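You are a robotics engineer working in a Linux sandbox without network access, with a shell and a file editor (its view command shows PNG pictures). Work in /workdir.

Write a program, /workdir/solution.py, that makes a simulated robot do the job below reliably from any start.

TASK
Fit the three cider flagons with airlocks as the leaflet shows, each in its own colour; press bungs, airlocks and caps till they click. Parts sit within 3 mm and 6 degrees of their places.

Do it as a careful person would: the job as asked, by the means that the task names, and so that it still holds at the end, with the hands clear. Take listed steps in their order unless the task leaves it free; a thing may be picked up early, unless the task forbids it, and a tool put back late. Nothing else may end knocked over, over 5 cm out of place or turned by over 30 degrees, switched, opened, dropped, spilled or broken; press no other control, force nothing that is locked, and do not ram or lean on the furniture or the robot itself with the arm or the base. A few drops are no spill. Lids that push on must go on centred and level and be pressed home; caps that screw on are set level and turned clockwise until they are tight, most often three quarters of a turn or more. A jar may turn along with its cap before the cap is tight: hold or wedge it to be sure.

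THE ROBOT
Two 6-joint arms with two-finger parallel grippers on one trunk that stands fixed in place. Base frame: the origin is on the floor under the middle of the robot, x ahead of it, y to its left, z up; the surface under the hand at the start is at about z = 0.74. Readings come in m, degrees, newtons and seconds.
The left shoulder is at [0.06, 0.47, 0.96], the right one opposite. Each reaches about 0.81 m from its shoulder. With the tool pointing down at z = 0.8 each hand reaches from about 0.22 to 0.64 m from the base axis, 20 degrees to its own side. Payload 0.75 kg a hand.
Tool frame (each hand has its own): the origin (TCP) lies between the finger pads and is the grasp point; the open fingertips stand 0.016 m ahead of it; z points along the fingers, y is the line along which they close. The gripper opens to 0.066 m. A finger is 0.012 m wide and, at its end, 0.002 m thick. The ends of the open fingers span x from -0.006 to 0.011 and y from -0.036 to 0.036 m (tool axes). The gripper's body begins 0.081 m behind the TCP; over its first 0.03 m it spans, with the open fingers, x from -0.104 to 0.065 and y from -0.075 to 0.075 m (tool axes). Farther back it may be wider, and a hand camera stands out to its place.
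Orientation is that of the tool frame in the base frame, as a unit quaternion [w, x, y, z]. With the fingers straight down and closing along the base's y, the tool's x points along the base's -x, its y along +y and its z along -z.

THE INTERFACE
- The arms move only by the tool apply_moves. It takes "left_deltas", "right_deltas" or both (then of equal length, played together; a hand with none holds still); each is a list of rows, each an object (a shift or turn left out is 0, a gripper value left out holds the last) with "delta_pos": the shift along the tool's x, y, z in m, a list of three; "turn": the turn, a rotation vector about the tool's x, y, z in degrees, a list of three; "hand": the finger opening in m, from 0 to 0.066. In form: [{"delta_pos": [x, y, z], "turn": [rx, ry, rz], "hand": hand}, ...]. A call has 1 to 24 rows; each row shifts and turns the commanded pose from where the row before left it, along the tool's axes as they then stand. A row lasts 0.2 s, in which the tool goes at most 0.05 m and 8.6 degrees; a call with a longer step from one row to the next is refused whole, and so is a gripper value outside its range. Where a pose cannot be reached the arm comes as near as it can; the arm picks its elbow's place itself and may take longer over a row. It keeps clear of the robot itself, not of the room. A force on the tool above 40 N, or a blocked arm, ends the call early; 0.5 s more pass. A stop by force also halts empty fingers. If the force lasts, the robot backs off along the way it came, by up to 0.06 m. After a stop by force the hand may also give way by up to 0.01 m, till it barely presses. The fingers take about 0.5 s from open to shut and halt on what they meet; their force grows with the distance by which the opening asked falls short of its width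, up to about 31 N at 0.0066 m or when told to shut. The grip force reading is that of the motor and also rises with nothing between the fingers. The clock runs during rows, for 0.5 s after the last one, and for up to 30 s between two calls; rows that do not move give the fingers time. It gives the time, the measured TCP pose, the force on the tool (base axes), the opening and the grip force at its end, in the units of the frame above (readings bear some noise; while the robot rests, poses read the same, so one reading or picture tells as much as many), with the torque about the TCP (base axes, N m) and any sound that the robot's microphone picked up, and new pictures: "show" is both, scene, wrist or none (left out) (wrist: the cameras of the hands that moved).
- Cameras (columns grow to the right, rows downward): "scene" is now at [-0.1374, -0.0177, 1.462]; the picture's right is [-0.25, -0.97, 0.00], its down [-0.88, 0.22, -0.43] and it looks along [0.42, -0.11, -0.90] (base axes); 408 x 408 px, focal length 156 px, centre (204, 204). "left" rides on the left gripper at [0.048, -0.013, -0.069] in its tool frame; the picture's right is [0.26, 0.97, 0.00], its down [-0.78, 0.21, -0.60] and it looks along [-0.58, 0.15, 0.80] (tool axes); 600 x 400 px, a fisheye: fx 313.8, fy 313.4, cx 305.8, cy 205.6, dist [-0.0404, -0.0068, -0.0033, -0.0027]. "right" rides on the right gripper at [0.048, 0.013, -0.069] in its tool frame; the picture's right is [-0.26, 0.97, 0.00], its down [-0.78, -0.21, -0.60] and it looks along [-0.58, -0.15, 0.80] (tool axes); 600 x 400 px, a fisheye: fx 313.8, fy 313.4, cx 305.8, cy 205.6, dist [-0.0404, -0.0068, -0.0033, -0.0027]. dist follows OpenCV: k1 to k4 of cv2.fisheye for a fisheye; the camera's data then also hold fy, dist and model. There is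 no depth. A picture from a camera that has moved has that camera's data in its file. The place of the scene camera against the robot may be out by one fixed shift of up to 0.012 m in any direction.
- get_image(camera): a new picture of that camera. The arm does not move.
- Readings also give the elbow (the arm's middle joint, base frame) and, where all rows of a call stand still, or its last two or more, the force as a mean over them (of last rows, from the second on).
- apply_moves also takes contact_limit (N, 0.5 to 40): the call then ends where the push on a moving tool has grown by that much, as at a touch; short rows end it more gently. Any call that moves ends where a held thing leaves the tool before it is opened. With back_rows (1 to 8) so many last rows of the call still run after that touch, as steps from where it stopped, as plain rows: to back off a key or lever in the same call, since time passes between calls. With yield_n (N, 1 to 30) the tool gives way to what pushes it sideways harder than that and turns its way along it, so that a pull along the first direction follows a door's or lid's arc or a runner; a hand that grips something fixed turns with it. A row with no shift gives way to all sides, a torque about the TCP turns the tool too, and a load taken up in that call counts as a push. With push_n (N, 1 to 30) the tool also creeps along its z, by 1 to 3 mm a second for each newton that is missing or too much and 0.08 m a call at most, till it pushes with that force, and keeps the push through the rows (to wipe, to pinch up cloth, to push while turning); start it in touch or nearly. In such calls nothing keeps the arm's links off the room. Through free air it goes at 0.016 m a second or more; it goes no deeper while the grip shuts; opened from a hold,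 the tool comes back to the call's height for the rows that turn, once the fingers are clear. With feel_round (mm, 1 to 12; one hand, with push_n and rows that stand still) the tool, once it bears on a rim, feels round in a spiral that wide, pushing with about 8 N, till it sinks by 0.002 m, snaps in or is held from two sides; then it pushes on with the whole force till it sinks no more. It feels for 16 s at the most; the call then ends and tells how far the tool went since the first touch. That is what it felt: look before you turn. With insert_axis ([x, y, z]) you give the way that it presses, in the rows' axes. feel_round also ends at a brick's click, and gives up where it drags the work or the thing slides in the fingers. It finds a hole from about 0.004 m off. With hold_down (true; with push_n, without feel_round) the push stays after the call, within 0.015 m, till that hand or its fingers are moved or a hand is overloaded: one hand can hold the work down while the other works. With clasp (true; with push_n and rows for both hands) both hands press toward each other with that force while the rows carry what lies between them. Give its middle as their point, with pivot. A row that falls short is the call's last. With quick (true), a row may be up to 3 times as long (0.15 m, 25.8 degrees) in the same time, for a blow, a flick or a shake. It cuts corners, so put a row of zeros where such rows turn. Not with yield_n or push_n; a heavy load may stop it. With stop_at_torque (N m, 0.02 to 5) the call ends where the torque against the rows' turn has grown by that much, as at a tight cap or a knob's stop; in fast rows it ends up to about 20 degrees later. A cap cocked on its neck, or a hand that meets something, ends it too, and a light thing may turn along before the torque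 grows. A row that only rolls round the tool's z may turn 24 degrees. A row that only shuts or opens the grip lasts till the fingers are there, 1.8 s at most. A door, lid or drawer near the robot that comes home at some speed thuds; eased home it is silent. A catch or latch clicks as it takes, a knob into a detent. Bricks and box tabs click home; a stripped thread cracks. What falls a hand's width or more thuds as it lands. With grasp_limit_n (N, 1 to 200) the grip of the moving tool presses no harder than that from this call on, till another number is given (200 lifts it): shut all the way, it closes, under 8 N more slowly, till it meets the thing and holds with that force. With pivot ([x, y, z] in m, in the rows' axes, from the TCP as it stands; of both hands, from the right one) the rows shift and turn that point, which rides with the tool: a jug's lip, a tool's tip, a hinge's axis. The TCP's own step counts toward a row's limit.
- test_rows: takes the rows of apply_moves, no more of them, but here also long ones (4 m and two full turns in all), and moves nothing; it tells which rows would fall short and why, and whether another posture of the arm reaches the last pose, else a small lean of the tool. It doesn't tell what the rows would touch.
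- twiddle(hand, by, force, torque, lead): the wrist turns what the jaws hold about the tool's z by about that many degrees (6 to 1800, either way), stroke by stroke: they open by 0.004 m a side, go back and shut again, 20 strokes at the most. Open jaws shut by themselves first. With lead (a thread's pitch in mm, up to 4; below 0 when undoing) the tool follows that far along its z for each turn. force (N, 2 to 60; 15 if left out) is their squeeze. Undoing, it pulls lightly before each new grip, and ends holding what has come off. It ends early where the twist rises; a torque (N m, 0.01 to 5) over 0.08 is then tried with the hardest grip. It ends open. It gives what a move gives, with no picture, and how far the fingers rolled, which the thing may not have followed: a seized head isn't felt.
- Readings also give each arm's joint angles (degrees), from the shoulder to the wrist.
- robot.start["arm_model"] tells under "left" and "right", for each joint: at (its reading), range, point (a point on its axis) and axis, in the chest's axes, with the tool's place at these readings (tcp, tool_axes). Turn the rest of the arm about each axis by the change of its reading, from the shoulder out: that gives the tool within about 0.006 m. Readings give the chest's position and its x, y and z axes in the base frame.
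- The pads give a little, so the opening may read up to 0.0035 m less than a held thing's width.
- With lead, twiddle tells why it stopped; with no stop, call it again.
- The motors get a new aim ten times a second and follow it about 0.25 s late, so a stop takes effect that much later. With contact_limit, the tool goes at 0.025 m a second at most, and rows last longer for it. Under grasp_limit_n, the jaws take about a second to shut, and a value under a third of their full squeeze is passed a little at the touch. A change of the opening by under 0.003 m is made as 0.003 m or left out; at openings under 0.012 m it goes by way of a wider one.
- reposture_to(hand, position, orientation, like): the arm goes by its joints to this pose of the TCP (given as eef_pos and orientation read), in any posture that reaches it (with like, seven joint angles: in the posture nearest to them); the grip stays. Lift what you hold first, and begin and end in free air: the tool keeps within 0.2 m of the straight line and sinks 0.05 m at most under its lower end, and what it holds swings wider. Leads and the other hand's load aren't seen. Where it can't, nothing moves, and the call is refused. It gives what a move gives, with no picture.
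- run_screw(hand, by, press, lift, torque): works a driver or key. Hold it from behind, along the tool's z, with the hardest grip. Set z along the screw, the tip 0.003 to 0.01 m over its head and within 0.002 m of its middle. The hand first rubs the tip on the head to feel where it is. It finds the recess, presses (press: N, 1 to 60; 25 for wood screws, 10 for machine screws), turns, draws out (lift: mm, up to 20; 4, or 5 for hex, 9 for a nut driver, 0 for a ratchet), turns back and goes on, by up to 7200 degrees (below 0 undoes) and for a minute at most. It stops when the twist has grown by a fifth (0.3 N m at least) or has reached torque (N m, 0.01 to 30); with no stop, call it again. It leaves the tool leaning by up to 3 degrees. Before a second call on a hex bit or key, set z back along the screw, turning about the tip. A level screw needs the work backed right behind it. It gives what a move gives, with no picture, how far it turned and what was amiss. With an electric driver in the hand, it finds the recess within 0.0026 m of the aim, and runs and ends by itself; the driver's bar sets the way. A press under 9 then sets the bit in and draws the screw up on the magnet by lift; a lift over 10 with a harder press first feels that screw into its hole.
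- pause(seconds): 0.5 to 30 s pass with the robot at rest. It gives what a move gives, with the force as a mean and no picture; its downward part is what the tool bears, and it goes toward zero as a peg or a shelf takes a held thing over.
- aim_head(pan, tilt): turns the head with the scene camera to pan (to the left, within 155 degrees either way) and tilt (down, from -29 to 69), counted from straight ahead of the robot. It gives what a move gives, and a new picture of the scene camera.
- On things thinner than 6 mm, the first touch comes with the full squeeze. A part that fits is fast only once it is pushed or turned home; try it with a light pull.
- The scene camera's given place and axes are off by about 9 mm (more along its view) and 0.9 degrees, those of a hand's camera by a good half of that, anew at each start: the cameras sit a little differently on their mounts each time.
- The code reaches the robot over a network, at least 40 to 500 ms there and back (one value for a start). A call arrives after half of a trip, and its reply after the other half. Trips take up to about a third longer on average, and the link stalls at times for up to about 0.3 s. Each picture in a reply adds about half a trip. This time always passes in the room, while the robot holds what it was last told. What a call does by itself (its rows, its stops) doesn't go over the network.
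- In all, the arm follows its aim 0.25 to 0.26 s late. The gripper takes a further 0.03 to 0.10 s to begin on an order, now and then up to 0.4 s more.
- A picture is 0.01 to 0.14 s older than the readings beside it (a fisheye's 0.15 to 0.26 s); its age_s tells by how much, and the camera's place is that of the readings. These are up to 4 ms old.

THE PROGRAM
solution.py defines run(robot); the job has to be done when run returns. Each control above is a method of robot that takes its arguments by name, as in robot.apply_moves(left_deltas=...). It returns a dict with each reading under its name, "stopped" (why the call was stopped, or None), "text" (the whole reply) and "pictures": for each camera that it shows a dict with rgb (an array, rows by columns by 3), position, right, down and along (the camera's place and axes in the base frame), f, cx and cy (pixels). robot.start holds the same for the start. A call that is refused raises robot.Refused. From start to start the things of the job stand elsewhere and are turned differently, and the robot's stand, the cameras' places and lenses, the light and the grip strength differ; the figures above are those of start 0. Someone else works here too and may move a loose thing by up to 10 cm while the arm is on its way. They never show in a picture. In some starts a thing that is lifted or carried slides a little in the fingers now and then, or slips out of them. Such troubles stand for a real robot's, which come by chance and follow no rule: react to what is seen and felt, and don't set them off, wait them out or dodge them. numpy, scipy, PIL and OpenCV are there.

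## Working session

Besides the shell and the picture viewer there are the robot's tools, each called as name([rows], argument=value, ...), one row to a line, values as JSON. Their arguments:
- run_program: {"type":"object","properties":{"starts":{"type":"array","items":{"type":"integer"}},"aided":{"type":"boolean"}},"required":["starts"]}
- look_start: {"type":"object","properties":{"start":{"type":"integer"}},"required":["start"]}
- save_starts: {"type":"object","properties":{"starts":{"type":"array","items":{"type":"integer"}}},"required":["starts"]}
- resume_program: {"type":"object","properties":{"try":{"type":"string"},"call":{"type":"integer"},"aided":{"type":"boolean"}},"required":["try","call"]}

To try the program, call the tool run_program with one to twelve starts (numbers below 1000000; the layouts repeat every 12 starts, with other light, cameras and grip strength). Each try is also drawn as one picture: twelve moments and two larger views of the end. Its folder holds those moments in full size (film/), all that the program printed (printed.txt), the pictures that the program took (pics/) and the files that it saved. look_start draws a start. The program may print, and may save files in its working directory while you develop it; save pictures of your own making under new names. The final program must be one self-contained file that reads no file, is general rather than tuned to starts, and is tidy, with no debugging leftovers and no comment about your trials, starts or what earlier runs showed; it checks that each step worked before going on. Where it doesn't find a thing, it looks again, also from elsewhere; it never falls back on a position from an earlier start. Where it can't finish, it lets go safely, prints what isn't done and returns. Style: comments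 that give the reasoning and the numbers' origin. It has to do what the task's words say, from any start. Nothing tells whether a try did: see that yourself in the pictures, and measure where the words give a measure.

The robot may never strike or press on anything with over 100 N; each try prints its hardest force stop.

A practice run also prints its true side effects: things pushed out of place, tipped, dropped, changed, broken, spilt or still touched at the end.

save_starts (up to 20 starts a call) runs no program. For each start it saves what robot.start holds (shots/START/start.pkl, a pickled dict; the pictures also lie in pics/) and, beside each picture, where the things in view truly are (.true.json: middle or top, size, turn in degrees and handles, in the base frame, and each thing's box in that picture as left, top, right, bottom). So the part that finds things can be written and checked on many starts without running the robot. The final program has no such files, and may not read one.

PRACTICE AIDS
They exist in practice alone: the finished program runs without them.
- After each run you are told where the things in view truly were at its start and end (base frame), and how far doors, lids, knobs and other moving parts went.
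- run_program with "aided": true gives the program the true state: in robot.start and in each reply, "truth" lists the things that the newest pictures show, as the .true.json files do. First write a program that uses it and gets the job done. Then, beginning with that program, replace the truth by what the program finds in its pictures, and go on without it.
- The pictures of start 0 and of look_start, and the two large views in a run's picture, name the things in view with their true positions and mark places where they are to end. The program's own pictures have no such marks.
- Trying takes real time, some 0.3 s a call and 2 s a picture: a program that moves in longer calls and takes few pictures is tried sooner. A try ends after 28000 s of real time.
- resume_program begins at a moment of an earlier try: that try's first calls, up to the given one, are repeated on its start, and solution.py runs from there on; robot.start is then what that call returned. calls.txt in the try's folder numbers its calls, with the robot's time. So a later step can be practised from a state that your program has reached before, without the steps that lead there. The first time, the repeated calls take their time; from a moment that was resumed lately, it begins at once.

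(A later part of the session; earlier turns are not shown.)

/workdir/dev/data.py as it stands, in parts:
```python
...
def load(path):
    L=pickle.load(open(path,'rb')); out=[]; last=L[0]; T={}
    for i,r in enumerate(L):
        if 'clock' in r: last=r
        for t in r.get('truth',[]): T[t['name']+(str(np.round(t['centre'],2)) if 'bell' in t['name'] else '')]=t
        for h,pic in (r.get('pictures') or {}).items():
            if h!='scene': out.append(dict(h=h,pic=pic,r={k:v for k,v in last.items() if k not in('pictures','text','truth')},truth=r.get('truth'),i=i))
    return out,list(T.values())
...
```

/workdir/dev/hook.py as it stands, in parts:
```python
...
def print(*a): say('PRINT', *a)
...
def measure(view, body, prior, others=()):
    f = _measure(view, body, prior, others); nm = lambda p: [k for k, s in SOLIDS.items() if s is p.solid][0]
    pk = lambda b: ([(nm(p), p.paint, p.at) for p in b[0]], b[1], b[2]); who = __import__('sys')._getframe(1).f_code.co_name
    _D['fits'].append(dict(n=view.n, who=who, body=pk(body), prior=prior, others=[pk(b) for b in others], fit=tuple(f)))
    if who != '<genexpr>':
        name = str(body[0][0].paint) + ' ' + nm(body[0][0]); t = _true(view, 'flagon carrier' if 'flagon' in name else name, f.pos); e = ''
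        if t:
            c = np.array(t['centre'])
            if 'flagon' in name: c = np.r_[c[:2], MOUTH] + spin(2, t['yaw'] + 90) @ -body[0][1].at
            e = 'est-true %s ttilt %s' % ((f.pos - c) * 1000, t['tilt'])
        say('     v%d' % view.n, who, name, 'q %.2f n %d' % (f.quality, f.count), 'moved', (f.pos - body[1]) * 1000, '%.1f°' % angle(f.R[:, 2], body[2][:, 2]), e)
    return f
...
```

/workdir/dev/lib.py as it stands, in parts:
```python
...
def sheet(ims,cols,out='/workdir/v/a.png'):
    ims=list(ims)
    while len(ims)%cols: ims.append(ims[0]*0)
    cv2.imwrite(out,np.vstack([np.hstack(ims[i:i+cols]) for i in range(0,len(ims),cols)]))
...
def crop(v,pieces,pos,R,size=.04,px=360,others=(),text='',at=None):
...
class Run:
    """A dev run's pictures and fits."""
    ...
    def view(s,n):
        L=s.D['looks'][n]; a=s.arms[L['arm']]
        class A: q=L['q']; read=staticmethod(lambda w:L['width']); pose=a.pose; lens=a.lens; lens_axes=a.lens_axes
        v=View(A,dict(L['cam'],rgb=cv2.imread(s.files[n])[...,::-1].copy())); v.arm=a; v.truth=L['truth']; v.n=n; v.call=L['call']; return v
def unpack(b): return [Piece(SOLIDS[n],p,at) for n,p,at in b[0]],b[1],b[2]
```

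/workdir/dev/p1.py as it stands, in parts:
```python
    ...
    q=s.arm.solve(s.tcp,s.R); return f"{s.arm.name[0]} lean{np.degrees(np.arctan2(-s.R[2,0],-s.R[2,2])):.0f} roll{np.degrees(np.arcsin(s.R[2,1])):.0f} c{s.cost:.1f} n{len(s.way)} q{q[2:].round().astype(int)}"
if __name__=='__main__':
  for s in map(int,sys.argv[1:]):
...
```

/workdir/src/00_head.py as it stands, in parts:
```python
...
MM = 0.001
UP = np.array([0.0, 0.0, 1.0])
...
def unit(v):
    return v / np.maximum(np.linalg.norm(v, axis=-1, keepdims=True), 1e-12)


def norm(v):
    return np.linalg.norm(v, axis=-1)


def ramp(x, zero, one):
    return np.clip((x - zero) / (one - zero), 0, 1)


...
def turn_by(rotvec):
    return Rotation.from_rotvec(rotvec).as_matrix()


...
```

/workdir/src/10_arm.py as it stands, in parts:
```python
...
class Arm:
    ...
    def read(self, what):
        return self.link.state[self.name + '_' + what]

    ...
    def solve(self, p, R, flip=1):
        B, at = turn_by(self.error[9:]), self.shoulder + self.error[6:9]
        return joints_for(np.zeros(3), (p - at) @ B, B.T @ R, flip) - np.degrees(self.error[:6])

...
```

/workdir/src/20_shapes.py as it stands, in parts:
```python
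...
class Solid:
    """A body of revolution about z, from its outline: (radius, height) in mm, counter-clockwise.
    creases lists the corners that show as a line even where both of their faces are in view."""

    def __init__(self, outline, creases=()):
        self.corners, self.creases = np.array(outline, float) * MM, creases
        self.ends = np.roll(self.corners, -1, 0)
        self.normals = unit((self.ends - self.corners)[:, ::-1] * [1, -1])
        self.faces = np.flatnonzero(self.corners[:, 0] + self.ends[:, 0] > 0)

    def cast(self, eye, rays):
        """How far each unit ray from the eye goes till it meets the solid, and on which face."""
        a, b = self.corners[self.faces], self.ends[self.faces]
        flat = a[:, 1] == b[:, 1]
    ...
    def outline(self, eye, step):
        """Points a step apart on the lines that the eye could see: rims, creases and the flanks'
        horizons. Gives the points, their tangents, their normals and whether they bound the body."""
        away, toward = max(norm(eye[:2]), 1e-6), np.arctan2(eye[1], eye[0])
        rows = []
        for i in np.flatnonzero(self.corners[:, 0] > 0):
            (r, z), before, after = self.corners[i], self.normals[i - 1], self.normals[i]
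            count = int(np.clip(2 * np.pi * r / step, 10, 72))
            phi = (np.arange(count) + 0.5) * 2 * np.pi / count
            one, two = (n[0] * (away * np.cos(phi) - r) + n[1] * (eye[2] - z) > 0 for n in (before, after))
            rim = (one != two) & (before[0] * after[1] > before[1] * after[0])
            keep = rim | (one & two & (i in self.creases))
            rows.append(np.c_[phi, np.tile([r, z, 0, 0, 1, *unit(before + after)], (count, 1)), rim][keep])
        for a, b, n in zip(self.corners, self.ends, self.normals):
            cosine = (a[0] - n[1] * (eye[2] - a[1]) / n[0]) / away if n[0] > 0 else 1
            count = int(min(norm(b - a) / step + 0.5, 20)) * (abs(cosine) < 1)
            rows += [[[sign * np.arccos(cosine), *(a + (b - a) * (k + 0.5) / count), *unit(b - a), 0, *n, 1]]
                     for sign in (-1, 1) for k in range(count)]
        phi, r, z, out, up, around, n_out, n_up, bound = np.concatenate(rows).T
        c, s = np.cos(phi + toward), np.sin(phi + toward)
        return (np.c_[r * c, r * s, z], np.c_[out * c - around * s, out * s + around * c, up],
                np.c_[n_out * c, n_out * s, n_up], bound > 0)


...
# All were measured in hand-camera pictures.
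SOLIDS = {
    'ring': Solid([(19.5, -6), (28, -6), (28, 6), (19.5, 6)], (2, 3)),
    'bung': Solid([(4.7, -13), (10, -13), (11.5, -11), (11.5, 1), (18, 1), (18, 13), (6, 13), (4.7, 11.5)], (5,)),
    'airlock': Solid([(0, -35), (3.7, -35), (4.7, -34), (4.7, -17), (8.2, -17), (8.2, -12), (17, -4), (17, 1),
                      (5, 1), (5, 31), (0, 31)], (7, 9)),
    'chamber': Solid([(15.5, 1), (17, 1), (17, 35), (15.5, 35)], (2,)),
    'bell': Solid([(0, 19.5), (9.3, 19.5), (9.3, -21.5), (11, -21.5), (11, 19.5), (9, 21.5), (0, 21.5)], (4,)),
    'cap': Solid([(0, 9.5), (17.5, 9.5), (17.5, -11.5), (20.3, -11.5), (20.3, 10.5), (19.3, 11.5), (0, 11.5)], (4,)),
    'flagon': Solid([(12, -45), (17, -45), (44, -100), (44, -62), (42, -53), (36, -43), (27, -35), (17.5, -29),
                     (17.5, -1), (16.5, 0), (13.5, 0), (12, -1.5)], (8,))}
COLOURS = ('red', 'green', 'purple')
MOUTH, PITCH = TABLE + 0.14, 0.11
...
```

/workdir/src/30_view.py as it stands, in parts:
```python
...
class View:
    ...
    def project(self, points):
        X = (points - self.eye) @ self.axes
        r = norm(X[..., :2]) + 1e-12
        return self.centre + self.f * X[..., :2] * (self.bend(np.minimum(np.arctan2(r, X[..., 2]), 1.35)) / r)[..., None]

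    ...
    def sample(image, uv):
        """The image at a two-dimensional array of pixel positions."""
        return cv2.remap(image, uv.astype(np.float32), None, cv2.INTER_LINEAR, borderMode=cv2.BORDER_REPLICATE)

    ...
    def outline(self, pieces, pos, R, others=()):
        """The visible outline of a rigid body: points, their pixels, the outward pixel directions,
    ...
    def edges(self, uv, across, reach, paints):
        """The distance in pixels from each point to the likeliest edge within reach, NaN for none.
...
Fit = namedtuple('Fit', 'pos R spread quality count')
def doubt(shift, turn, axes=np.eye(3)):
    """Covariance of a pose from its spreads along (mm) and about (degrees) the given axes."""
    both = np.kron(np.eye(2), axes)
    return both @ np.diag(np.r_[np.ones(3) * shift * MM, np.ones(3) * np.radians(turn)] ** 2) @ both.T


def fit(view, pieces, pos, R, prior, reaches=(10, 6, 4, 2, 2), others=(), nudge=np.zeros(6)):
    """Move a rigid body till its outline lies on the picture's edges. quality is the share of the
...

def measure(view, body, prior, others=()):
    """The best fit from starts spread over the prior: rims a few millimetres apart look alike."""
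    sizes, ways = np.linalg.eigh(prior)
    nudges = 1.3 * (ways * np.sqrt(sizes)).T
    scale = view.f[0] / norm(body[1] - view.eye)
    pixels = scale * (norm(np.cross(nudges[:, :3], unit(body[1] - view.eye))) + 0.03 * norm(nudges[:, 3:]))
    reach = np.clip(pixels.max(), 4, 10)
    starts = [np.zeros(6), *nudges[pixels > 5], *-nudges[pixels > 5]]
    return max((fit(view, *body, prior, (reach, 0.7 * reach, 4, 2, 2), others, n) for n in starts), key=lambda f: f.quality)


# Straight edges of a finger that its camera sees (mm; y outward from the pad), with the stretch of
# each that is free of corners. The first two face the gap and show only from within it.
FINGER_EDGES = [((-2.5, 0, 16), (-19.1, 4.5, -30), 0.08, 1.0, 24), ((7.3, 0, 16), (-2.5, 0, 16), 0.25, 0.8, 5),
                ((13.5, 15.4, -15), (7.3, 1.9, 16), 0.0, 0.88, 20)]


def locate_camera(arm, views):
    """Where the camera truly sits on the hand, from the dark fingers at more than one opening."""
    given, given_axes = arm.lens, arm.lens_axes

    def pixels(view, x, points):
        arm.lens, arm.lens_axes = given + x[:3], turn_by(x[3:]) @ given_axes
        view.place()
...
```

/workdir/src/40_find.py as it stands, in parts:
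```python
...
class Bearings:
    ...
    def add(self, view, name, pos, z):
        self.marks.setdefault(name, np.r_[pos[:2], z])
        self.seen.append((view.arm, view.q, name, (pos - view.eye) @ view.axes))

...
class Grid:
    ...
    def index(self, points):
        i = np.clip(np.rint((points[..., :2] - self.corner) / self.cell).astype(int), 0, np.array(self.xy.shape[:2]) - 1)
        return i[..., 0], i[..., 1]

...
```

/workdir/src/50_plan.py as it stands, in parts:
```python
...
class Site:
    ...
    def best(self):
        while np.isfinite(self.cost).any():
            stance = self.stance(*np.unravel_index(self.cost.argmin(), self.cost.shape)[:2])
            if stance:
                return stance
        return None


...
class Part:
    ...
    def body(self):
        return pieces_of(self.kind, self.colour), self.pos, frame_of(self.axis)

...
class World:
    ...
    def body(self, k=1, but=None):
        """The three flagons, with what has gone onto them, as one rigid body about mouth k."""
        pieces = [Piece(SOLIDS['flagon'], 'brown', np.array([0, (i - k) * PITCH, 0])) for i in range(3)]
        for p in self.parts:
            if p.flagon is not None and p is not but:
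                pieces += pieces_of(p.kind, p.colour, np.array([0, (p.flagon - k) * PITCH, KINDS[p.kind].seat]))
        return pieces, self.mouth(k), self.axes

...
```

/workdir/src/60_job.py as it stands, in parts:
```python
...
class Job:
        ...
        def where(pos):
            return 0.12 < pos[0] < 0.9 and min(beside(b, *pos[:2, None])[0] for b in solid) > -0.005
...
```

View /workdir/v/a.png

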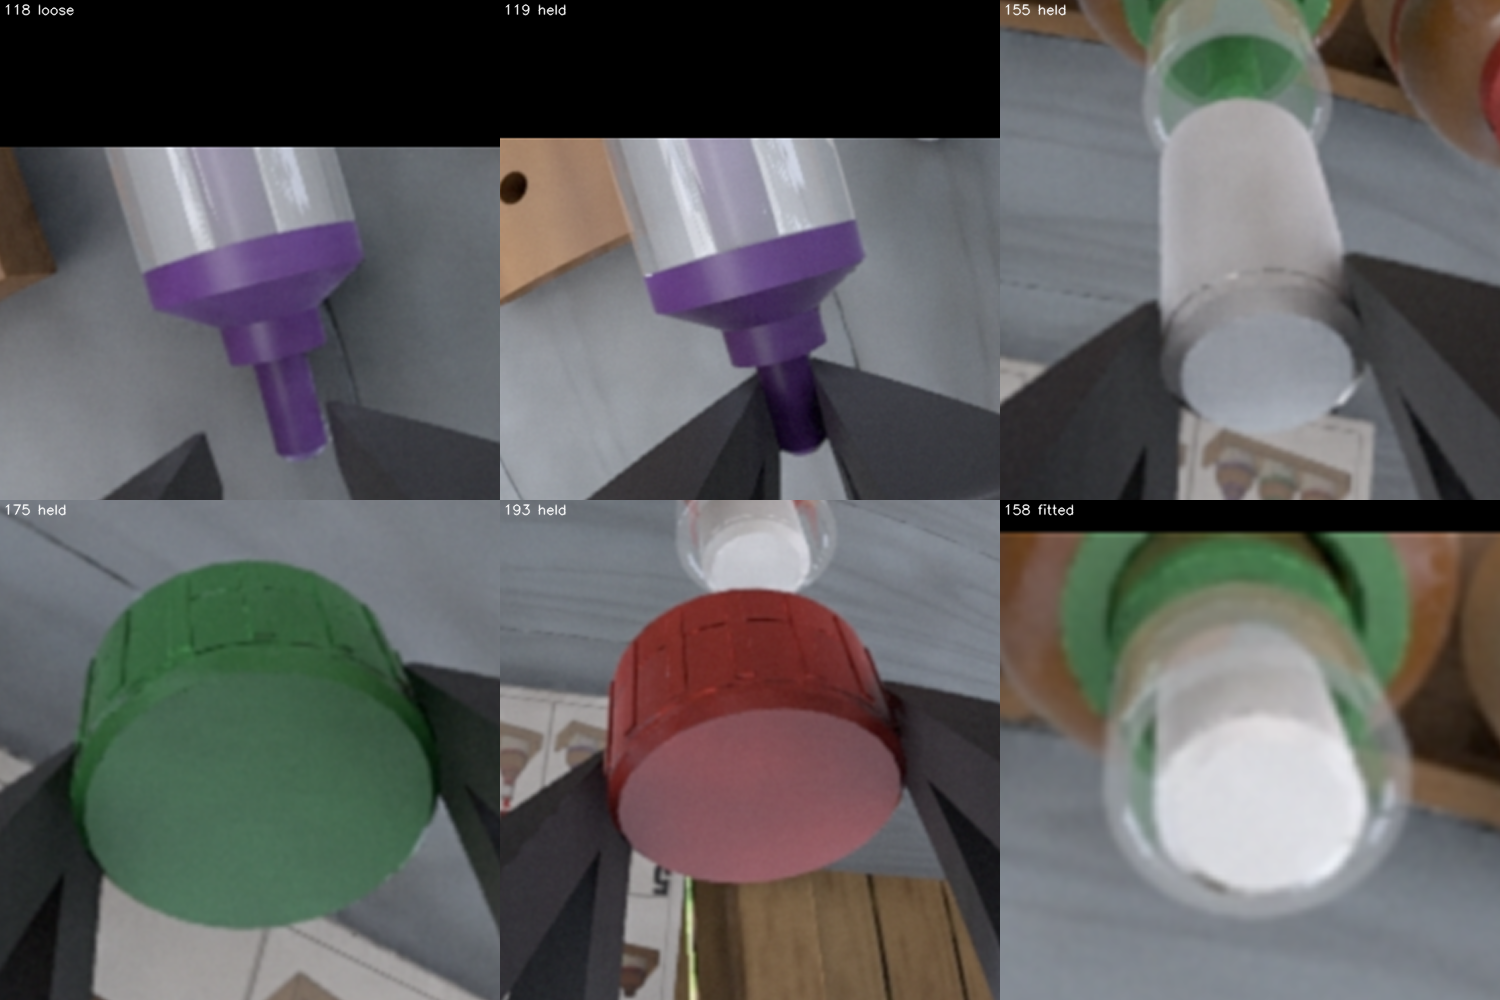

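```bash
cd /workdir; python - <<'EOF'
import pickle
D=pickle.load(open('/workdir/runs/021_start0/d.pkl','rb'))
seen={}
for l in D['looks']:
    for t in l['truth']:
        seen.setdefault(t['name'].split()[-1],t)
for t in seen.values(): print(t)
EOF
cat > dev/r3.py <<'EOF'
from lib import *
P0=dict(rR=28,rt=6,rb=-6,ri=18.8,rci=1.4,rcb=1.4,rco=.5,
 bR=18,bt=13,bu=1,bh=4.7,bc=1.3,bco=.5,bs=11.5,
 aS=4.7,aB=-35,asc=1,acr=8.2,acz=-17,acy=-12,acb=-4,aR=17,abt=1,ap=5,apt=31,apc=1,aI=15.5,aT=35,
 lR=11,lt=21.5,lc=2,lz=2,lb=-21.5,
 cR=20.3,ct=11.5,cc=1.8,cz=1.8,cb=-11.5,
 fN=18,fco=1,fi=12.3,fci=1.5,fnz=-29,f1=27,f2=36.5,f3=43,f4=45,f5=45)
FIX=dict(rR=28,rt=6,rb=-6,bR=18,bt=13,aB=-35,aT=35,lt=21.5,lb=-21.5,ct=11.5,cb=-11.5)
def profiles(p):
    g=type('g',(),p)
    return dict(
 ring=([(g.ri,g.rb+g.rcb),(g.ri+g.rcb,g.rb),(g.rR,g.rb),(g.rR,g.rt-g.rco),(g.rR-g.rco,g.rt),(g.ri+g.rci,g.rt),(g.ri,g.rt-g.rci)],(4,6)),
 bung=([(g.bh,-13),(g.bs-1.5,-13),(g.bs,-11),(g.bs,g.bu),(g.bR,g.bu),(g.bR,g.bt-g.bco),(g.bR-g.bco,g.bt),(g.bh+g.bc,g.bt),(g.bh,g.bt-g.bc)],(6,8)),
 airlock=([(0,g.aB),(g.aS-g.asc,g.aB),(g.aS,g.aB+g.asc),(g.aS,g.acz),(g.acr,g.acz),(g.acr,g.acy),(g.aR,g.acb),(g.aR,g.abt),(g.ap,g.abt),(g.ap,g.apt-g.apc),(g.ap-g.apc,g.apt),(0,g.apt)],(6,7)),
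 chamber=([(g.aI,g.abt),(g.aR,g.abt),(g.aR,g.aT),(g.aI,g.aT)],(2,)),
 bell=([(0,19.5),(9.3,19.5),(9.3,g.lb),(g.lR,g.lb),(g.lR,g.lt-g.lz),(g.lR-g.lc,g.lt),(0,g.lt)],(4,5)),
 cap=([(0,9.5),(17.5,9.5),(17.5,g.cb),(g.cR,g.cb),(g.cR,g.ct-g.cz),(g.cR-g.cc,g.ct),(0,g.ct)],(5,)),
 flagon=([(g.fi,-45),(0.1,-45),(0.1,-100),(g.f5,-100),(g.f4,-62),(g.f3,-53),(g.f2,-43),(g.f1,-35),(g.fN,g.fnz),(g.fN,-g.fco),(g.fN-g.fco,0),(g.fi+g.fci,0),(g.fi,-g.fci)],(10,12)))
if os.path.exists('dev/shape.pkl') and len(sys.argv)<3: P0.update(pickle.load(open('dev/shape.pkl','rb'))[0])
def setp(p):
    for k,(o,c) in profiles(p).items(): SOLIDS[k]=Solid(o,c)
if __name__=='__main__':
  names=[k for k in P0 if k not in FIX]; p=dict(P0); obs=[]
  for rn in ('021_start0','021_start8'):
    R=Run(rn); best={}
    for f in R.fits:
        if f['who']!='<genexpr>' and f['fit'][3]>.45 and f['fit'][3]>best.get((f['n'],f['who']),(0,))[0]: best[f['n'],f['who']]=(f['fit'][3],f)
    last={}
    for (n,who),(q,f) in best.items():
        key=(who,f['body'][0][0][:2],len(f['body'][0]),tuple(np.round(R.D['looks'][n]['q']/4)))
        if key in last: continue
        last[key]=1; v=R.view(n); v.paint={c:np.float16(x) for c,x in v.paint.items() if 0}; obs.append([R,n,f,f['fit'][0],f['fit'][1]])
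  print(len(obs))
  for it in range(int(sys.argv[1])):
    setp(p); base=profiles(p); dC={k:np.stack([(np.array(profiles(dict(p,**{n:p[n]+1}))[k][0])-np.array(base[k][0]))*MM for n in names],-1) for k in base}
    H=np.eye(len(names))*4.; b=np.zeros(len(names)); Q={}; stat={}
    for o in obs:
        R,n,f,pos,Rm=o; v=R.view(n); pcs=unpack(f['body'])[0]; oth=[unpack(x) for x in f['others']]
        ft=fit(v,pcs,pos,Rm,doubt(3,2),(4,3,2),oth); pos,Rm=o[3:]=ft.pos,ft.R; Q.setdefault((f['who'],f['body'][0][0][0]),[]).append(ft.quality)
        if ft.quality<.45: continue
        P,uv,ac,ow,bd=v.outline(pcs,pos,Rm,oth); paints=np.array([str(x.paint) for x in pcs])[ow]
        off=v.edges(uv,ac,3,np.where(bd,paints,'')); G=np.stack([((v.project(P+1e-4*e)-uv)*ac).sum(1)/1e-4 for e in np.eye(3)],1); J=np.c_[G,np.cross(P-pos,G)]
        L=(P-pos)@Rm-np.array([x.at for x in pcs])[ow]; rz=np.c_[norm(L[:,:2]),L[:,2]]; gr=(G*(unit(L*[1,1,0])@Rm.T)).sum(1); gz=G@Rm[:,2]; S=np.zeros((len(P),len(names)))
        for i,(nm,_,_) in enumerate(f['body'][0]):
            m=np.flatnonzero(ow==i); s=SOLIDS[nm]
            if not len(m): continue
            d=s.ends-s.corners; t=(((rz[m,None]-s.corners)*d).sum(2)/(d*d).sum(1)).clip(0,1); j=norm(rz[m,None]-s.corners-t[...,None]*d).argmin(1); t=t[np.arange(len(m)),j][:,None,None]
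            D=(1-t)*dC[nm][j]+t*dC[nm][(j+1)%len(d)]; S[m]=gr[m,None]*D[:,0]+gz[m,None]*D[:,1]
            for k,jj,tt in zip(m,j,t.ravel()): stat.setdefault((nm,(jj+round(tt))%len(d) if min(tt,1-tt)<1e-3 else jj+.5,bool(bd[k])),[]).append(off[k])
        w=np.isfinite(off)/(1+(np.nan_to_num(off)/1.2)**2)**2; off=np.nan_to_num(off)
        A=np.linalg.inv(J.T@(J*w[:,None])+np.linalg.inv(doubt(3,2))); B=J.T@(S*w[:,None])
        H+=S.T@(S*w[:,None])-B.T@A@B; b+=S.T@(w*off)-B.T@A@(J.T@(w*off))
    st=1.5*np.linalg.solve(H,b)
    for n,s_ in zip(names,st): p[n]+=s_
    for n in ('rco','bco','rcb','apc','asc'): p[n]=max(p[n],.1)
    print(it,{k[0][4:]+' '+k[1]:round(np.mean(x),2) for k,x in Q.items()},flush=True)
  print({n:(round(p[n],2),round(s,2)) for n,s in zip(names,np.sqrt(np.diag(np.linalg.inv(H))))})
  for k in sorted(stat):
    x=np.array(stat[k])
    if len(x)>150: print(k,len(x),'in1 %.2f'%(np.abs(x)<1).mean(),'med %.2f'%np.nanmedian(x))
  pickle.dump((p,[(o[0].dir,*o[1:]) for o in obs]),open('dev/shape.pkl','wb'))
EOF
time python dev/r3.py 8 fresh 2>&1 | sed 's/np.float64//g; s/np.int64//g'
```

```text
{'name': 'red neck ring', 'centre': [0.33, -0.066, 0.746], 'size': [0.056, 0.056, 0.012], 'yaw': 128.0, 'tilt': 0, 'foot_top_z': [0.74, 0.752]}
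{'name': 'float bell', 'centre': [0.3, -0.524, 0.761], 'size': [0.022, 0.022, 0.043], 'yaw': 119.0, 'tilt': 0, 'foot_top_z': [0.74, 0.783]}
{'name': 'red bung', 'centre': [0.499, -0.054, 0.753], 'size': [0.036, 0.036, 0.026], 'yaw': -123.0, 'tilt': 0, 'foot_top_z': [0.74, 0.766]}
{'name': 'red airlock', 'centre': [0.528, -0.306, 0.757], 'size': [0.034, 0.034, 0.07], 'yaw': -53.0, 'tilt': 90, 'foot_top_z': [0.74, 0.774]}
{'name': 'red dust cap', 'centre': [0.292, -0.618, 0.751], 'size': [0.041, 0.041, 0.023], 'yaw': -7.0, 'tilt': 0, 'foot_top_z': [0.74, 0.763]}
{'name': 'airlock stand', 'centre': [0.395, -0.62, 0.753], 'size': [0.19, 0.06, 0.026], 'yaw': -90.0, 'tilt': 0, 'foot_top_z': [0.74, 0.766]}
{'name': 'flagon carrier', 'centre': [0.4, -0.3, 0.81], 'size': [0.35, 0.116, 0.14], 'yaw': -90.0, 'tilt': 0, 'foot_top_z': [0.74, 0.88]}
{'name': 'leaflet', 'centre': [0.757, -0.337, 0.873], 'size': [0.42, 0.193, 0.265], 'yaw': -91.0, 'tilt': 0, 'foot_top_z': [0.74, 1.005]}
{'name': 'ball of twine', 'centre': [0.77, -0.94, 0.775], 'size': [0.073, 0.073, 0.07], 'yaw': -90.0, 'tilt': 0, 'foot_top_z': [0.74, 0.81]}
469
0 {'loose ring': (0.75), 'held ring': (0.65), 'row flagon': (0.61), 'fitted ring': (0.77), 'loose bung': (0.89), 'held bung': (0.75), 'fitted bung': (0.83), 'loose airlock': (0.58), 'held airlock': (0.6), 'fitted airlock': (0.79), 'loose bell': (0.87), 'held bell': (0.81), 'fitted bell': (0.88), 'loose cap': (0.81), 'held cap': (0.73), 'fitted cap': (0.78)}
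1 {'loose ring': (0.88), 'held ring': (0.82), 'row flagon': (0.63), 'fitted ring': (0.8), 'loose bung': (0.94), 'held bung': (0.8), 'fitted bung': (0.87), 'loose airlock': (0.74), 'held airlock': (0.7), 'fitted airlock': (0.79), 'loose bell': (0.88), 'held bell': (0.84), 'fitted bell': (0.87), 'loose cap': (0.82), 'held cap': (0.83), 'fitted cap': (0.78)}
2 {'loose ring': (0.91), 'held ring': (0.89), 'row flagon': (0.65), 'fitted ring': (0.81), 'loose bung': (0.95), 'held bung': (0.8), 'fitted bung': (0.86), 'loose airlock': (0.77), 'held airlock': (0.74), 'fitted airlock': (0.79), 'loose bell': (0.88), 'held bell': (0.85), 'fitted bell': (0.87), 'loose cap': (0.83), 'held cap': (0.84), 'fitted cap': (0.79)}
3 {'loose ring': (0.91), 'held ring': (0.89), 'row flagon': (0.65), 'fitted ring': (0.81), 'loose bung': (0.95), 'held bung': (0.8), 'fitted bung': (0.87), 'loose airlock': (0.78), 'held airlock': (0.74), 'fitted airlock': (0.79), 'loose bell': (0.88), 'held bell': (0.86), 'fitted bell': (0.87), 'loose cap': (0.83), 'held cap': (0.85), 'fitted cap': (0.8)}
4 {'loose ring': (0.91), 'held ring': (0.89), 'row flagon': (0.66), 'fitted ring': (0.81), 'loose bung': (0.96), 'held bung': (0.79), 'fitted bung': (0.87), 'loose airlock': (0.78), 'held airlock': (0.74), 'fitted airlock': (0.79), 'loose bell': (0.88), 'held bell': (0.86), 'fitted bell': (0.88), 'loose cap': (0.83), 'held cap': (0.84), 'fitted cap': (0.8)}
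5 {'loose ring': (0.91), 'held ring': (0.89), 'row flagon': (0.66), 'fitted ring': (0.81), 'loose bung': (0.95), 'held bung': (0.8), 'fitted bung': (0.87), 'loose airlock': (0.78), 'held airlock': (0.74), 'fitted airlock': (0.78), 'loose bell': (0.88), 'held bell': (0.86), 'fitted bell': (0.87), 'loose cap': (0.83), 'held cap': (0.83), 'fitted cap': (0.81)}
6 {'loose ring': (0.91), 'held ring': (0.89), 'row flagon': (0.66), 'fitted ring': (0.81), 'loose bung': (0.95), 'held bung': (0.79), 'fitted bung': (0.86), 'loose airlock': (0.78), 'held airlock': (0.74), 'fitted airlock': (0.78), 'loose bell': (0.88), 'held bell': (0.87), 'fitted bell': (0.87), 'loose cap': (0.83), 'held cap': (0.83), 'fitted cap': (0.8)}
7 {'loose ring': (0.91), 'held ring': (0.89), 'row flagon': (0.66), 'fitted ring': (0.81), 'loose bung': (0.95), 'held bung': (0.8), 'fitted bung': (0.87), 'loose airlock': (0.78), 'held airlock': (0.74), 'fitted airlock': (0.78), 'loose bell': (0.88), 'held bell': (0.87), 'fitted bell': (0.88), 'loose cap': (0.83), 'held cap': (0.83), 'fitted cap': (0.81)}
{'ri': ((19.5), (0.01)), 'rci': ((1.45), (0.01)), 'rcb': ((1.71), (0.02)), 'rco': (0.1, (0.01)), 'bu': ((1.28), (0.02)), 'bh': ((4.68), (0.01)), 'bc': ((1.41), (0.01)), 'bco': ((0.18), (0.01)), 'bs': ((12.0), (0.02)), 'aS': ((4.28), (0.01)), 'asc': ((1.51), (0.05)), 'acr': ((7.89), (0.03)), 'acz': ((-17.03), (0.04)), 'acy': ((-10.98), (0.06)), 'acb': ((-4.94), (0.02)), 'aR': ((17.0), (0.0)), 'abt': ((1.15), (0.01)), 'ap': ((4.99), (0.01)), 'apt': ((30.64), (0.04)), 'apc': (0.1, (0.07)), 'aI': ((14.58), (0.01)), 'lR': ((11.0), (0.01)), 'lc': ((2.01), (0.01)), 'lz': ((2.21), (0.02)), 'cR': ((20.83), (0.03)), 'cc': ((1.54), (0.02)), 'cz': ((2.04), (0.05)), 'fN': ((17.87), (0.01)), 'fco': ((0.09), (0.01)), 'fi': ((12.32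), (0.01)), 'fci': ((1.38), (0.02)), 'fnz': ((-29.07), (0.5)), 'f1': ((30.17), (0.18)), 'f2': ((37.85), (0.05)), 'f3': ((44.52), (0.01)), 'f4': ((45.33), (0.01)), 'f5': ((45.51), (0.02))}
('airlock', (2), False) 307 in1 0.79 med 0.07
('airlock', (2), True) 308 in1 0.98 med -0.04
('airlock', (2.5), False) 371 in1 0.66 med -0.21
('airlock', (2.5), True) 694 in1 0.89 med 0.03
('airlock', (4), False) 963 in1 0.73 med 0.02
('airlock', (4), True) 494 in1 0.88 med -0.02
('airlock', (5.5), False) 187 in1 0.76 med 0.07
('airlock', (6), False) 3749 in1 0.74 med -0.08
('airlock', (6), True) 1429 in1 0.87 med -0.10
('airlock', (6.5), False) 404 in1 0.96 med 0.11
('airlock', (6.5), True) 1275 in1 0.23 med -0.19
('airlock', (7), False) 8966 in1 0.85 med -0.04
('airlock', (7), True) 363 in1 0.15 med -0.11
('airlock', (8.5), False) 3598 in1 0.78 med 0.02
('airlock', (8.5), True) 356 in1 0.96 med -0.18
('airlock', (9), False) 151 in1 0.76 med 0.36
('airlock', (9), True) 444 in1 0.62 med 0.66
('airlock', (10), False) 245 in1 0.52 med 0.64
('airlock', (10), True) 631 in1 0.10 med 1.58
('bell', (3), False) 1818 in1 0.63 med -0.53
('bell', (3), True) 936 in1 0.98 med -0.02
('bell', (3.5), False) 861 in1 0.63 med 0.08
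('bell', (3.5), True) 1977 in1 0.92 med 0.17
('bell', (4), False) 1859 in1 0.73 med 0.00
('bell', (4), True) 1359 in1 0.85 med -0.05
('bell', (4.5), True) 268 in1 0.92 med -0.06
('bell', (5), False) 3162 in1 0.74 med 0.03
('bell', (5), True) 433 in1 0.94 med -0.24
('bung', (1), True) 260 in1 0.74 med -0.39
('bung', (2), True) 611 in1 0.81 med 0.01
('bung', (2.5), True) 155 in1 0.73 med 0.06
('bung', (4), False) 2766 in1 0.78 med 0.02
('bung', (4), True) 3650 in1 0.75 med -0.05
('bung', (4.5), False) 2134 in1 0.72 med -0.15
('bung', (4.5), True) 1381 in1 0.83 med 0.00
('bung', (5), False) 704 in1 0.66 med -0.24
('bung', (5), True) 2515 in1 0.93 med -0.11
('bung', (6), False) 9699 in1 0.74 med 0.08
('bung', (6), True) 1283 in1 0.93 med 0.03
('bung', (7), False) 433 in1 0.90 med 0.09
('bung', (8), False) 2769 in1 0.92 med 0.00
('cap', (3), False) 436 in1 0.90 med -0.09
('cap', (3), True) 1090 in1 0.93 med -0.14
('cap', (3.5), True) 1589 in1 0.59 med 0.53
('cap', (4), True) 908 in1 0.90 med -0.04
('cap', (4.5), True) 225 in1 0.73 med 0.15
('cap', (5), False) 2705 in1 0.82 med 0.04
('cap', (5), True) 1019 in1 0.89 med -0.12
('chamber', (0), False) 3245 in1 0.69 med 0.00
('chamber', (0), True) 400 in1 0.81 med 0.51
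('chamber', (1), True) 4986 in1 0.92 med -0.01
('chamber', (1.5), True) 5560 in1 0.92 med 0.17
('chamber', (2), False) 4411 in1 0.67 med 0.37
('chamber', (2), True) 4573 in1 0.92 med -0.08
('chamber', (3), False) 3403 in1 0.62 med -0.26
('chamber', (3), True) 799 in1 0.89 med 0.25
('flagon', (3), True) 3303 in1 0.37 med 0.36
('flagon', (3.5), True) 6099 in1 0.93 med -0.04
('flagon', (4), True) 892 in1 0.86 med 0.01
('flagon', (4.5), True) 3286 in1 0.74 med 0.02
('flagon', (5), False) 336 in1 0.46 med 0.09
('flagon', (5), True) 6083 in1 0.66 med 0.12
('flagon', (5.5), False) 256 in1 0.50 med 0.50
('flagon', (5.5), True) 1292 in1 0.44 med 0.23
('flagon', (6), True) 241 in1 0.47 med 0.21
('flagon', (6.5), True) 190 in1 0.44 med 0.32
('flagon', (8.5), False) 8762 in1 0.75 med 0.03
('flagon', (8.5), True) 1381 in1 0.73 med -0.02
('flagon', (9), False) 747 in1 0.62 med -0.04
('flagon', (9), True) 2413 in1 0.77 med -0.07
('flagon', (10), False) 7121 in1 0.69 med 0.03
('flagon', (10), True) 750 in1 0.81 med -0.21
('flagon', (11), False) 440 in1 0.90 med 0.32
('flagon', (12), False) 6128 in1 0.72 med -0.01
('ring', (0), True) 3333 in1 0.61 med 0.01
('ring', (1), True) 239 in1 0.96 med 0.03
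('ring', (2), True) 7485 in1 0.64 med -0.26
('ring', (2.5), True) 5577 in1 0.61 med 0.12
('ring', (3), True) 7485 in1 0.54 med -0.10
('ring', (4), False) 15447 in1 0.57 med 0.06
('ring', (4), True) 1036 in1 0.81 med 0.01
('ring', (5), True) 560 in1 0.83 med -0.06
('ring', (6), False) 5541 in1 0.72 med 0.02
('ring', (6), True) 7250 in1 0.53 med -0.01
real	5m41.518s
user	5m34.799s
sys	0m3.945s
```

```bash
cd /workdir; python - <<'EOF'
import re
s=open('src/20_shapes.py').read()
a=s.index("SOLIDS = {"); b=s.index("COLOURS =")
s=s[:a]+'''SOLIDS = {
    'ring': Solid([(19.5, -4.5), (21, -6), (28, -6), (28, 6), (21, 6), (19.5, 4.5)], (3, 5)),
    'bung': Solid([(4.7, -13), (10.5, -13), (12, -11.5), (12, 1), (18, 1), (18, 13), (6.2, 13), (4.7, 11.5)], (5, 7)),
    'airlock': Solid([(0, -35), (2.8, -35), (4.3, -33.5), (4.3, -17), (8, -17), (8, -11), (17, -5), (17, 1),
                      (5, 1), (5, 31), (0, 31)], (6, 7)),
    'chamber': Solid([(14.6, 1), (17, 1), (17, 35), (14.6, 35)], (2,)),
    'bell': Solid([(0, 19.5), (9.3, 19.5), (9.3, -21.5), (11, -21.5), (11, 19.5), (9, 21.5), (0, 21.5)], (4, 5)),
    'cap': Solid([(0, 9.5), (17.5, 9.5), (17.5, -11.5), (20.7, -11.5), (20.7, 9.5), (19.2, 11.5), (0, 11.5)], (5,)),
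    'flagon': Solid([(0, -100), (45.3, -100), (45.3, -62), (44.5, -53), (37.8, -43), (30, -35), (18, -29),
                     (18, 0), (13.9, 0), (12.4, -1.5), (12.4, -45), (0, -45)], (7, 9), (1,))}
'''+s[b:]
s=s.replace('''creases lists the corners that show as a line even where both of their faces are in view."""

    def __init__(self, outline, creases=()):
        self.corners, self.creases = np.array(outline, float) * MM, creases''','''creases lists the corners that show as a line even where both of their faces are in view;
    cuts lists those where only the model ends."""

    def __init__(self, outline, creases=(), cuts=()):
        self.corners, self.creases, self.cuts = np.array(outline, float) * MM, creases, cuts''')
s=s.replace("keep = rim | (one & two & (i in self.creases))","keep = (rim & (i not in self.cuts)) | (one & two & (i in self.creases))")
open('src/20_shapes.py','w').write(s)
EOF
cat > dev/r1.py <<'EOF'
from lib import *
R=Run(sys.argv[1]); ims=[]
for a in sys.argv[2:]:
    n,who,size=a.split(':'); n=int(n); v=R.view(n)
    f=max([f for f in R.fits if f['n']==n and who in f['who']],key=lambda f:f['fit'][3])
    b=unpack(f['body']); oth=[unpack(o) for o in f['others']]; g=measure(v,b,f['prior'],oth) if not os.environ.get('OLD') else Fit(*f['fit'])
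    ims.append(crop(v,b[0],g.pos,g.R,float(size)/1000,500,oth,'%d %s q%.2f'%(n,who,g.quality),at=g.pos-float(os.environ.get('DZ',0))*MM*UP))
sheet(ims,3)
EOF
DZ=30 python dev/r1.py 021_start0 21:row:70 28:row:70 31:row:60 40:row:60 108:row:70 126:row:70
```

```text
(no output)
```

View /workdir/v/a.png

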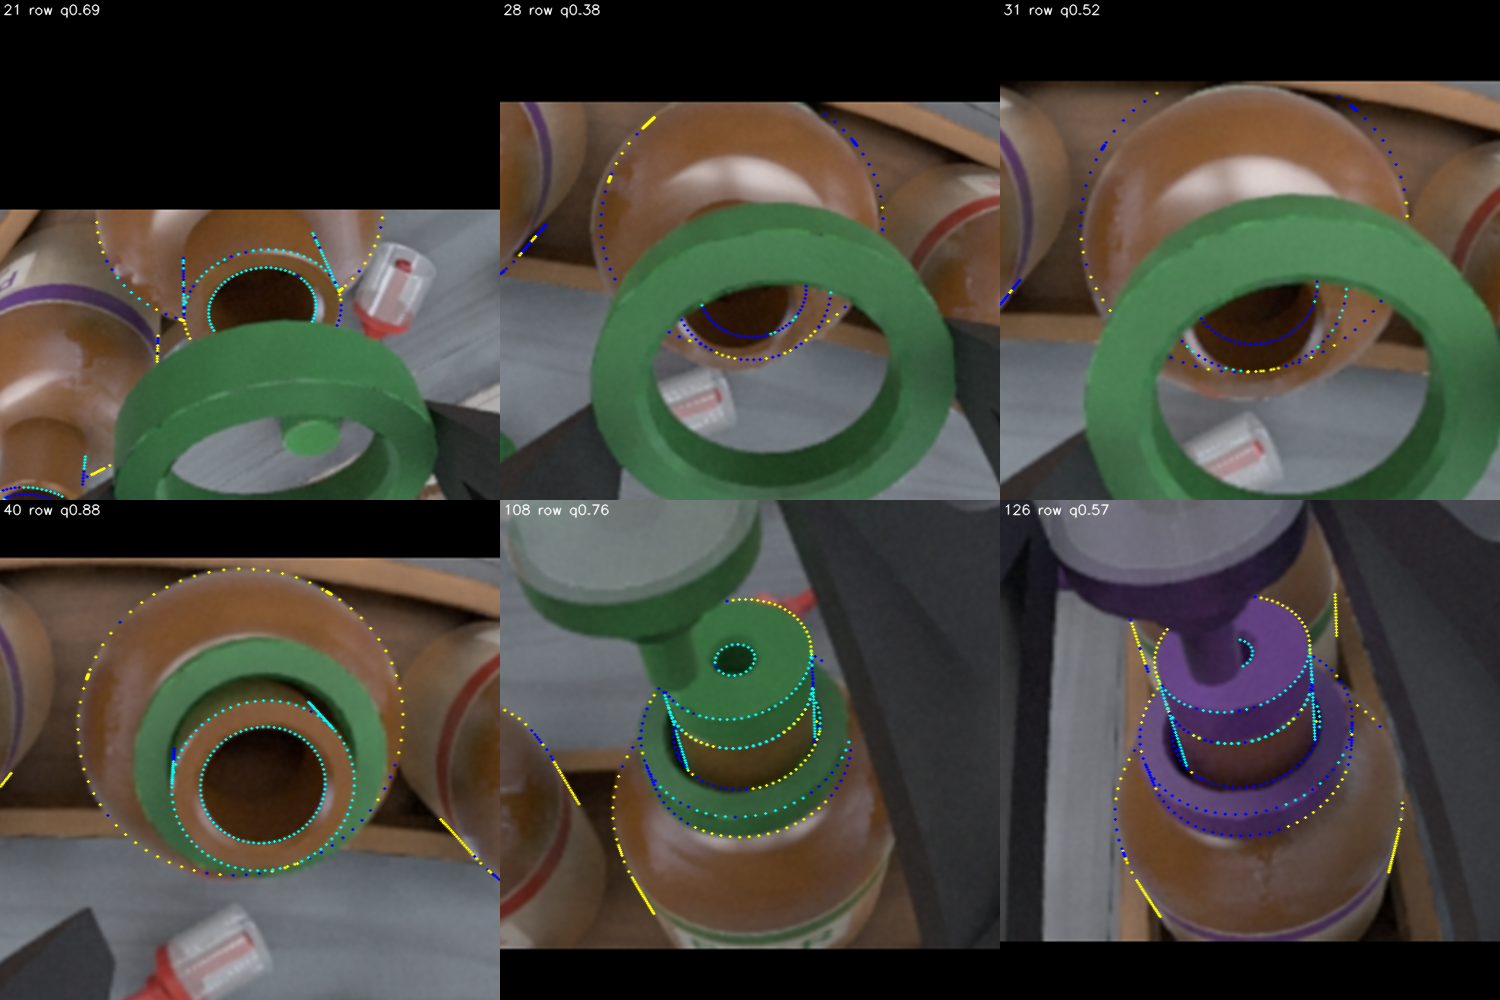

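```bash
cd /workdir; cp -r src dev/src_021; python - <<'EOF'
s=open('src/30_view.py').read()
a=s.index("def measure("); b=s.index("# Straight edges of a finger")
s=s[:a]+'''def measure(view, body, prior, others=()):
    """The best of several fits, since rims a few millimetres apart look alike. They start where the
    outline meets most contrast, on a grid along the three ways in which the prior moves it farthest."""
    P, uv, across = view.outline(*body, others)[:3]
    if len(P) < 12:
        return Fit(*body[1:], prior, 0.0, 0)
    P, uv, across = (a[::len(P) // 150 + 1] for a in (P, uv, across))
    root = np.linalg.cholesky(prior)
    flow = np.stack([view.project(P + (n[:3] + np.cross(n[3:], P - body[1])) / 100) - uv for n in root.T], -1) * 100
    _, pixels, ways = np.linalg.svd((flow * across[..., None]).sum(1) / np.sqrt(len(P)), full_matrices=False)
    grid = np.array(list(itertools.product(*(np.arange(-n, n + 1) * 2.6 / max(n, 1) for n in np.minimum(2 * pixels[:3], 16).astype(int)))))
    grid = grid[norm(grid) < 3]
    at = uv + np.einsum('nij,gj->gni', flow, grid @ ways[:3])
    contrast = norm(view.sample(view.rgb, at + 1.5 * across) - view.sample(view.rgb, at - 1.5 * across))
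    score, starts = ramp(contrast, 0.01, 0.1).mean(1) - 0.004 * norm(grid) ** 2, [np.zeros(3)]
    for _ in range(3):
        starts.append(grid[score.argmax()])
        score[norm((grid - starts[-1]) * pixels[:3]) < 3] = -1
    fits = [fit(view, *body, prior, (6, 4, 3, 2, 2), others, root @ (start @ ways[:3])) for start in starts]
    return max(fits, key=lambda f: f.quality)


'''+s[b:]
open('src/30_view.py','w').write(s)
EOF
cat > dev/r4.py <<'EOF'
from lib import *
rng=np.random.default_rng(0); out={}
for rn in sys.argv[1].split(','):
  R=Run(rn); seen=set()
  for f in R.fits:
    if f['who'] not in sys.argv[2].split(',') or (f['n'],f['who']) in seen: continue
    seen.add((f['n'],f['who'])); v=R.view(f['n']); b=unpack(f['body']); oth=[unpack(o) for o in f['others']]
    pr=doubt(4,[.7,.7,1.2]) if f['who']=='see_row' else f['prior']
    if f['who']=='see_row': oth=[(o[0],*(lambda g:(g.pos,g.R))(measure(v,o,doubt(2,4)))) for o in oth]
    t=time.time(); gs=[measure(v,b,pr,oth)]; t=time.time()-t
    for _ in range(3):
        n=np.linalg.cholesky(pr)@rng.normal(size=6)*[1,1,1,.7,.7,.7]; gs.append(measure(v,(b[0],gs[0].pos+n[:3],turn_by(n[3:])@gs[0].R),pr,oth))
    g=max(gs,key=lambda g:g.quality); key=(f['who'],f['body'][0][0][0],f['others'][0][0][0][0] if f['others'] and f['who']=='see_row' else '')
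    d=[norm(x.pos-g.pos)*1000 for x in gs]; out.setdefault(key,[]).append((g.quality,max(d),t))
    if max(d)>2 or g.quality<.55: print(rn,f['n'],key,['%.2f %.1f'%(x.quality,e) for x,e in zip(gs,d)],flush=True)
for k,x in out.items():
    x=np.array(x); print(k,len(x),'q',np.percentile(x[:,0],[0,10,50]),'dmax',np.percentile(x[:,1],[50,90,100]),'t %.2f'%x[:,2].mean())
EOF
(python dev/r4.py 021_start0 see_row > /tmp/a.txt &  python dev/r4.py 021_start0 see_held,see_loose > /tmp/b.txt; wait); cat /tmp/a.txt /tmp/b.txt
```

```text
021_start0 29 ('see_row', 'flagon', 'ring') ['0.56 2.2', '0.57 0.0', '0.55 5.1', '0.55 2.2']
021_start0 30 ('see_row', 'flagon', 'ring') ['0.59 8.1', '0.59 8.1', '0.58 8.1', '0.81 0.0']
021_start0 33 ('see_row', 'flagon', 'ring') ['0.56 3.9', '0.68 0.0', '0.55 2.9', '0.55 1.6']
021_start0 68 ('see_row', 'flagon', 'bung') ['0.64 0.2', '0.57 2.1', '0.65 0.0', '0.58 1.6']
021_start0 86 ('see_row', 'flagon', 'bung') ['0.66 2.5', '0.65 1.9', '0.66 2.0', '0.67 0.0']
021_start0 127 ('see_row', 'flagon', 'airlock') ['0.49 0.0', '0.46 1.2', '0.48 0.2', '0.48 0.5']
021_start0 128 ('see_row', 'flagon', 'airlock') ['0.54 0.0', '0.52 0.5', '0.52 1.2', '0.50 0.5']
021_start0 130 ('see_row', 'flagon', 'airlock') ['0.52 0.1', '0.53 0.0', '0.52 0.1', '0.51 0.1']
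021_start0 131 ('see_row', 'flagon', 'airlock') ['0.51 0.0', '0.50 0.0', '0.50 0.0', '0.51 0.6']
021_start0 157 ('see_row', 'flagon', 'bell') ['0.72 0.0', '0.54 3.1', '0.72 0.0', '0.71 0.0']
021_start0 176 ('see_row', 'flagon', 'cap') ['0.70 0.0', '0.58 2.9', '0.59 2.7', '0.70 0.0']
('see_row', 'flagon', 'ring') 29 q [0.57 0.78 0.85] dmax [0.12 1.87 8.11] t 0.30
('see_row', 'flagon', 'bung') 17 q [0.58 0.6  0.68] dmax [0.48 1.55 2.47] t 0.40
('see_row', 'flagon', 'airlock') 23 q [0.49 0.53 0.67] dmax [0.27 1.61 1.9 ] t 0.51
('see_row', 'flagon', 'bell') 12 q [0.68 0.69 0.72] dmax [0.08 1.6  3.12] t 0.82
('see_row', 'flagon', 'cap') 15 q [0.64 0.67 0.71] dmax [0.12 1.21 2.9 ] t 0.93
021_start0 42 ('see_loose', 'ring', '') ['0.02 16.3', '0.03 17.1', '0.06 0.0', '0.04 11.1']
021_start0 66 ('see_held', 'bung', '') ['0.60 5.0', '0.60 1.6', '0.64 0.0', '0.60 0.7']
021_start0 106 ('see_loose', 'airlock', '') ['0.80 0.0', '0.80 0.0', '0.47 6.4', '0.80 0.0']
021_start0 115 ('see_held', 'airlock', '') ['0.70 0.1', '0.56 2.2', '0.71 0.0', '0.54 3.4']
021_start0 121 ('see_loose', 'airlock', '') ['0.75 0.0', '0.75 0.0', '0.71 2.9', '0.76 0.0']
021_start0 122 ('see_held', 'airlock', '') ['0.40 5.5', '0.47 9.9', '0.82 0.0', '0.81 0.0']
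021_start0 123 ('see_held', 'airlock', '') ['0.37 13.1', '0.85 0.0', '0.47 7.0', '0.36 18.2']
021_start0 125 ('see_held', 'airlock', '') ['0.78 0.0', '0.50 5.0', '0.54 3.0', '0.79 0.0']
021_start0 130 ('see_held', 'airlock', '') ['0.72 0.0', '0.38 4.7', '0.71 0.0', '0.71 0.1']
021_start0 131 ('see_held', 'airlock', '') ['0.72 0.0', '0.73 0.0', '0.73 0.0', '0.43 2.7']
021_start0 163 ('see_held', 'bell', '') ['0.88 0.0', '0.76 2.7', '0.87 0.1', '0.88 0.1']
('see_loose', 'ring', '') 12 q [0.06 0.72 0.94] dmax [ 0.07  0.86 17.07] t 0.11
('see_held', 'ring', '') 29 q [0.65 0.81 0.94] dmax [0.02 0.1  0.28] t 0.10
('see_loose', 'bung', '') 6 q [0.95 0.95 0.96] dmax [0.12 0.19 0.21] t 0.11
('see_held', 'bung', '') 17 q [0.56 0.61 0.89] dmax [0.1  1.04 5.  ] t 0.11
('see_loose', 'airlock', '') 26 q [0.75 0.75 0.81] dmax [0.07 0.64 6.39] t 0.27
('see_held', 'airlock', '') 24 q [0.71 0.72 0.77] dmax [ 0.3   4.92 18.25] t 0.21
('see_loose', 'bell', '') 6 q [0.87 0.87 0.89] dmax [0.1  0.16 0.19] t 0.13
('see_held', 'bell', '') 12 q [0.88 0.88 0.9 ] dmax [0.07 1.13 2.75] t 0.12
('see_loose', 'cap', '') 6 q [0.75 0.78 0.86] dmax [0.05 0.12 0.15] t 0.14
('see_held', 'cap', '') 15 q [0.8  0.83 0.87] dmax [0.03 0.08 0.13] t 0.12
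```

```bash
cd /workdir; python dev/r1.py 021_start0 29:row:45 33:row:45 66:held:30 122:held:50 123:held:50 127:row:40
```

```text
(no output)
```

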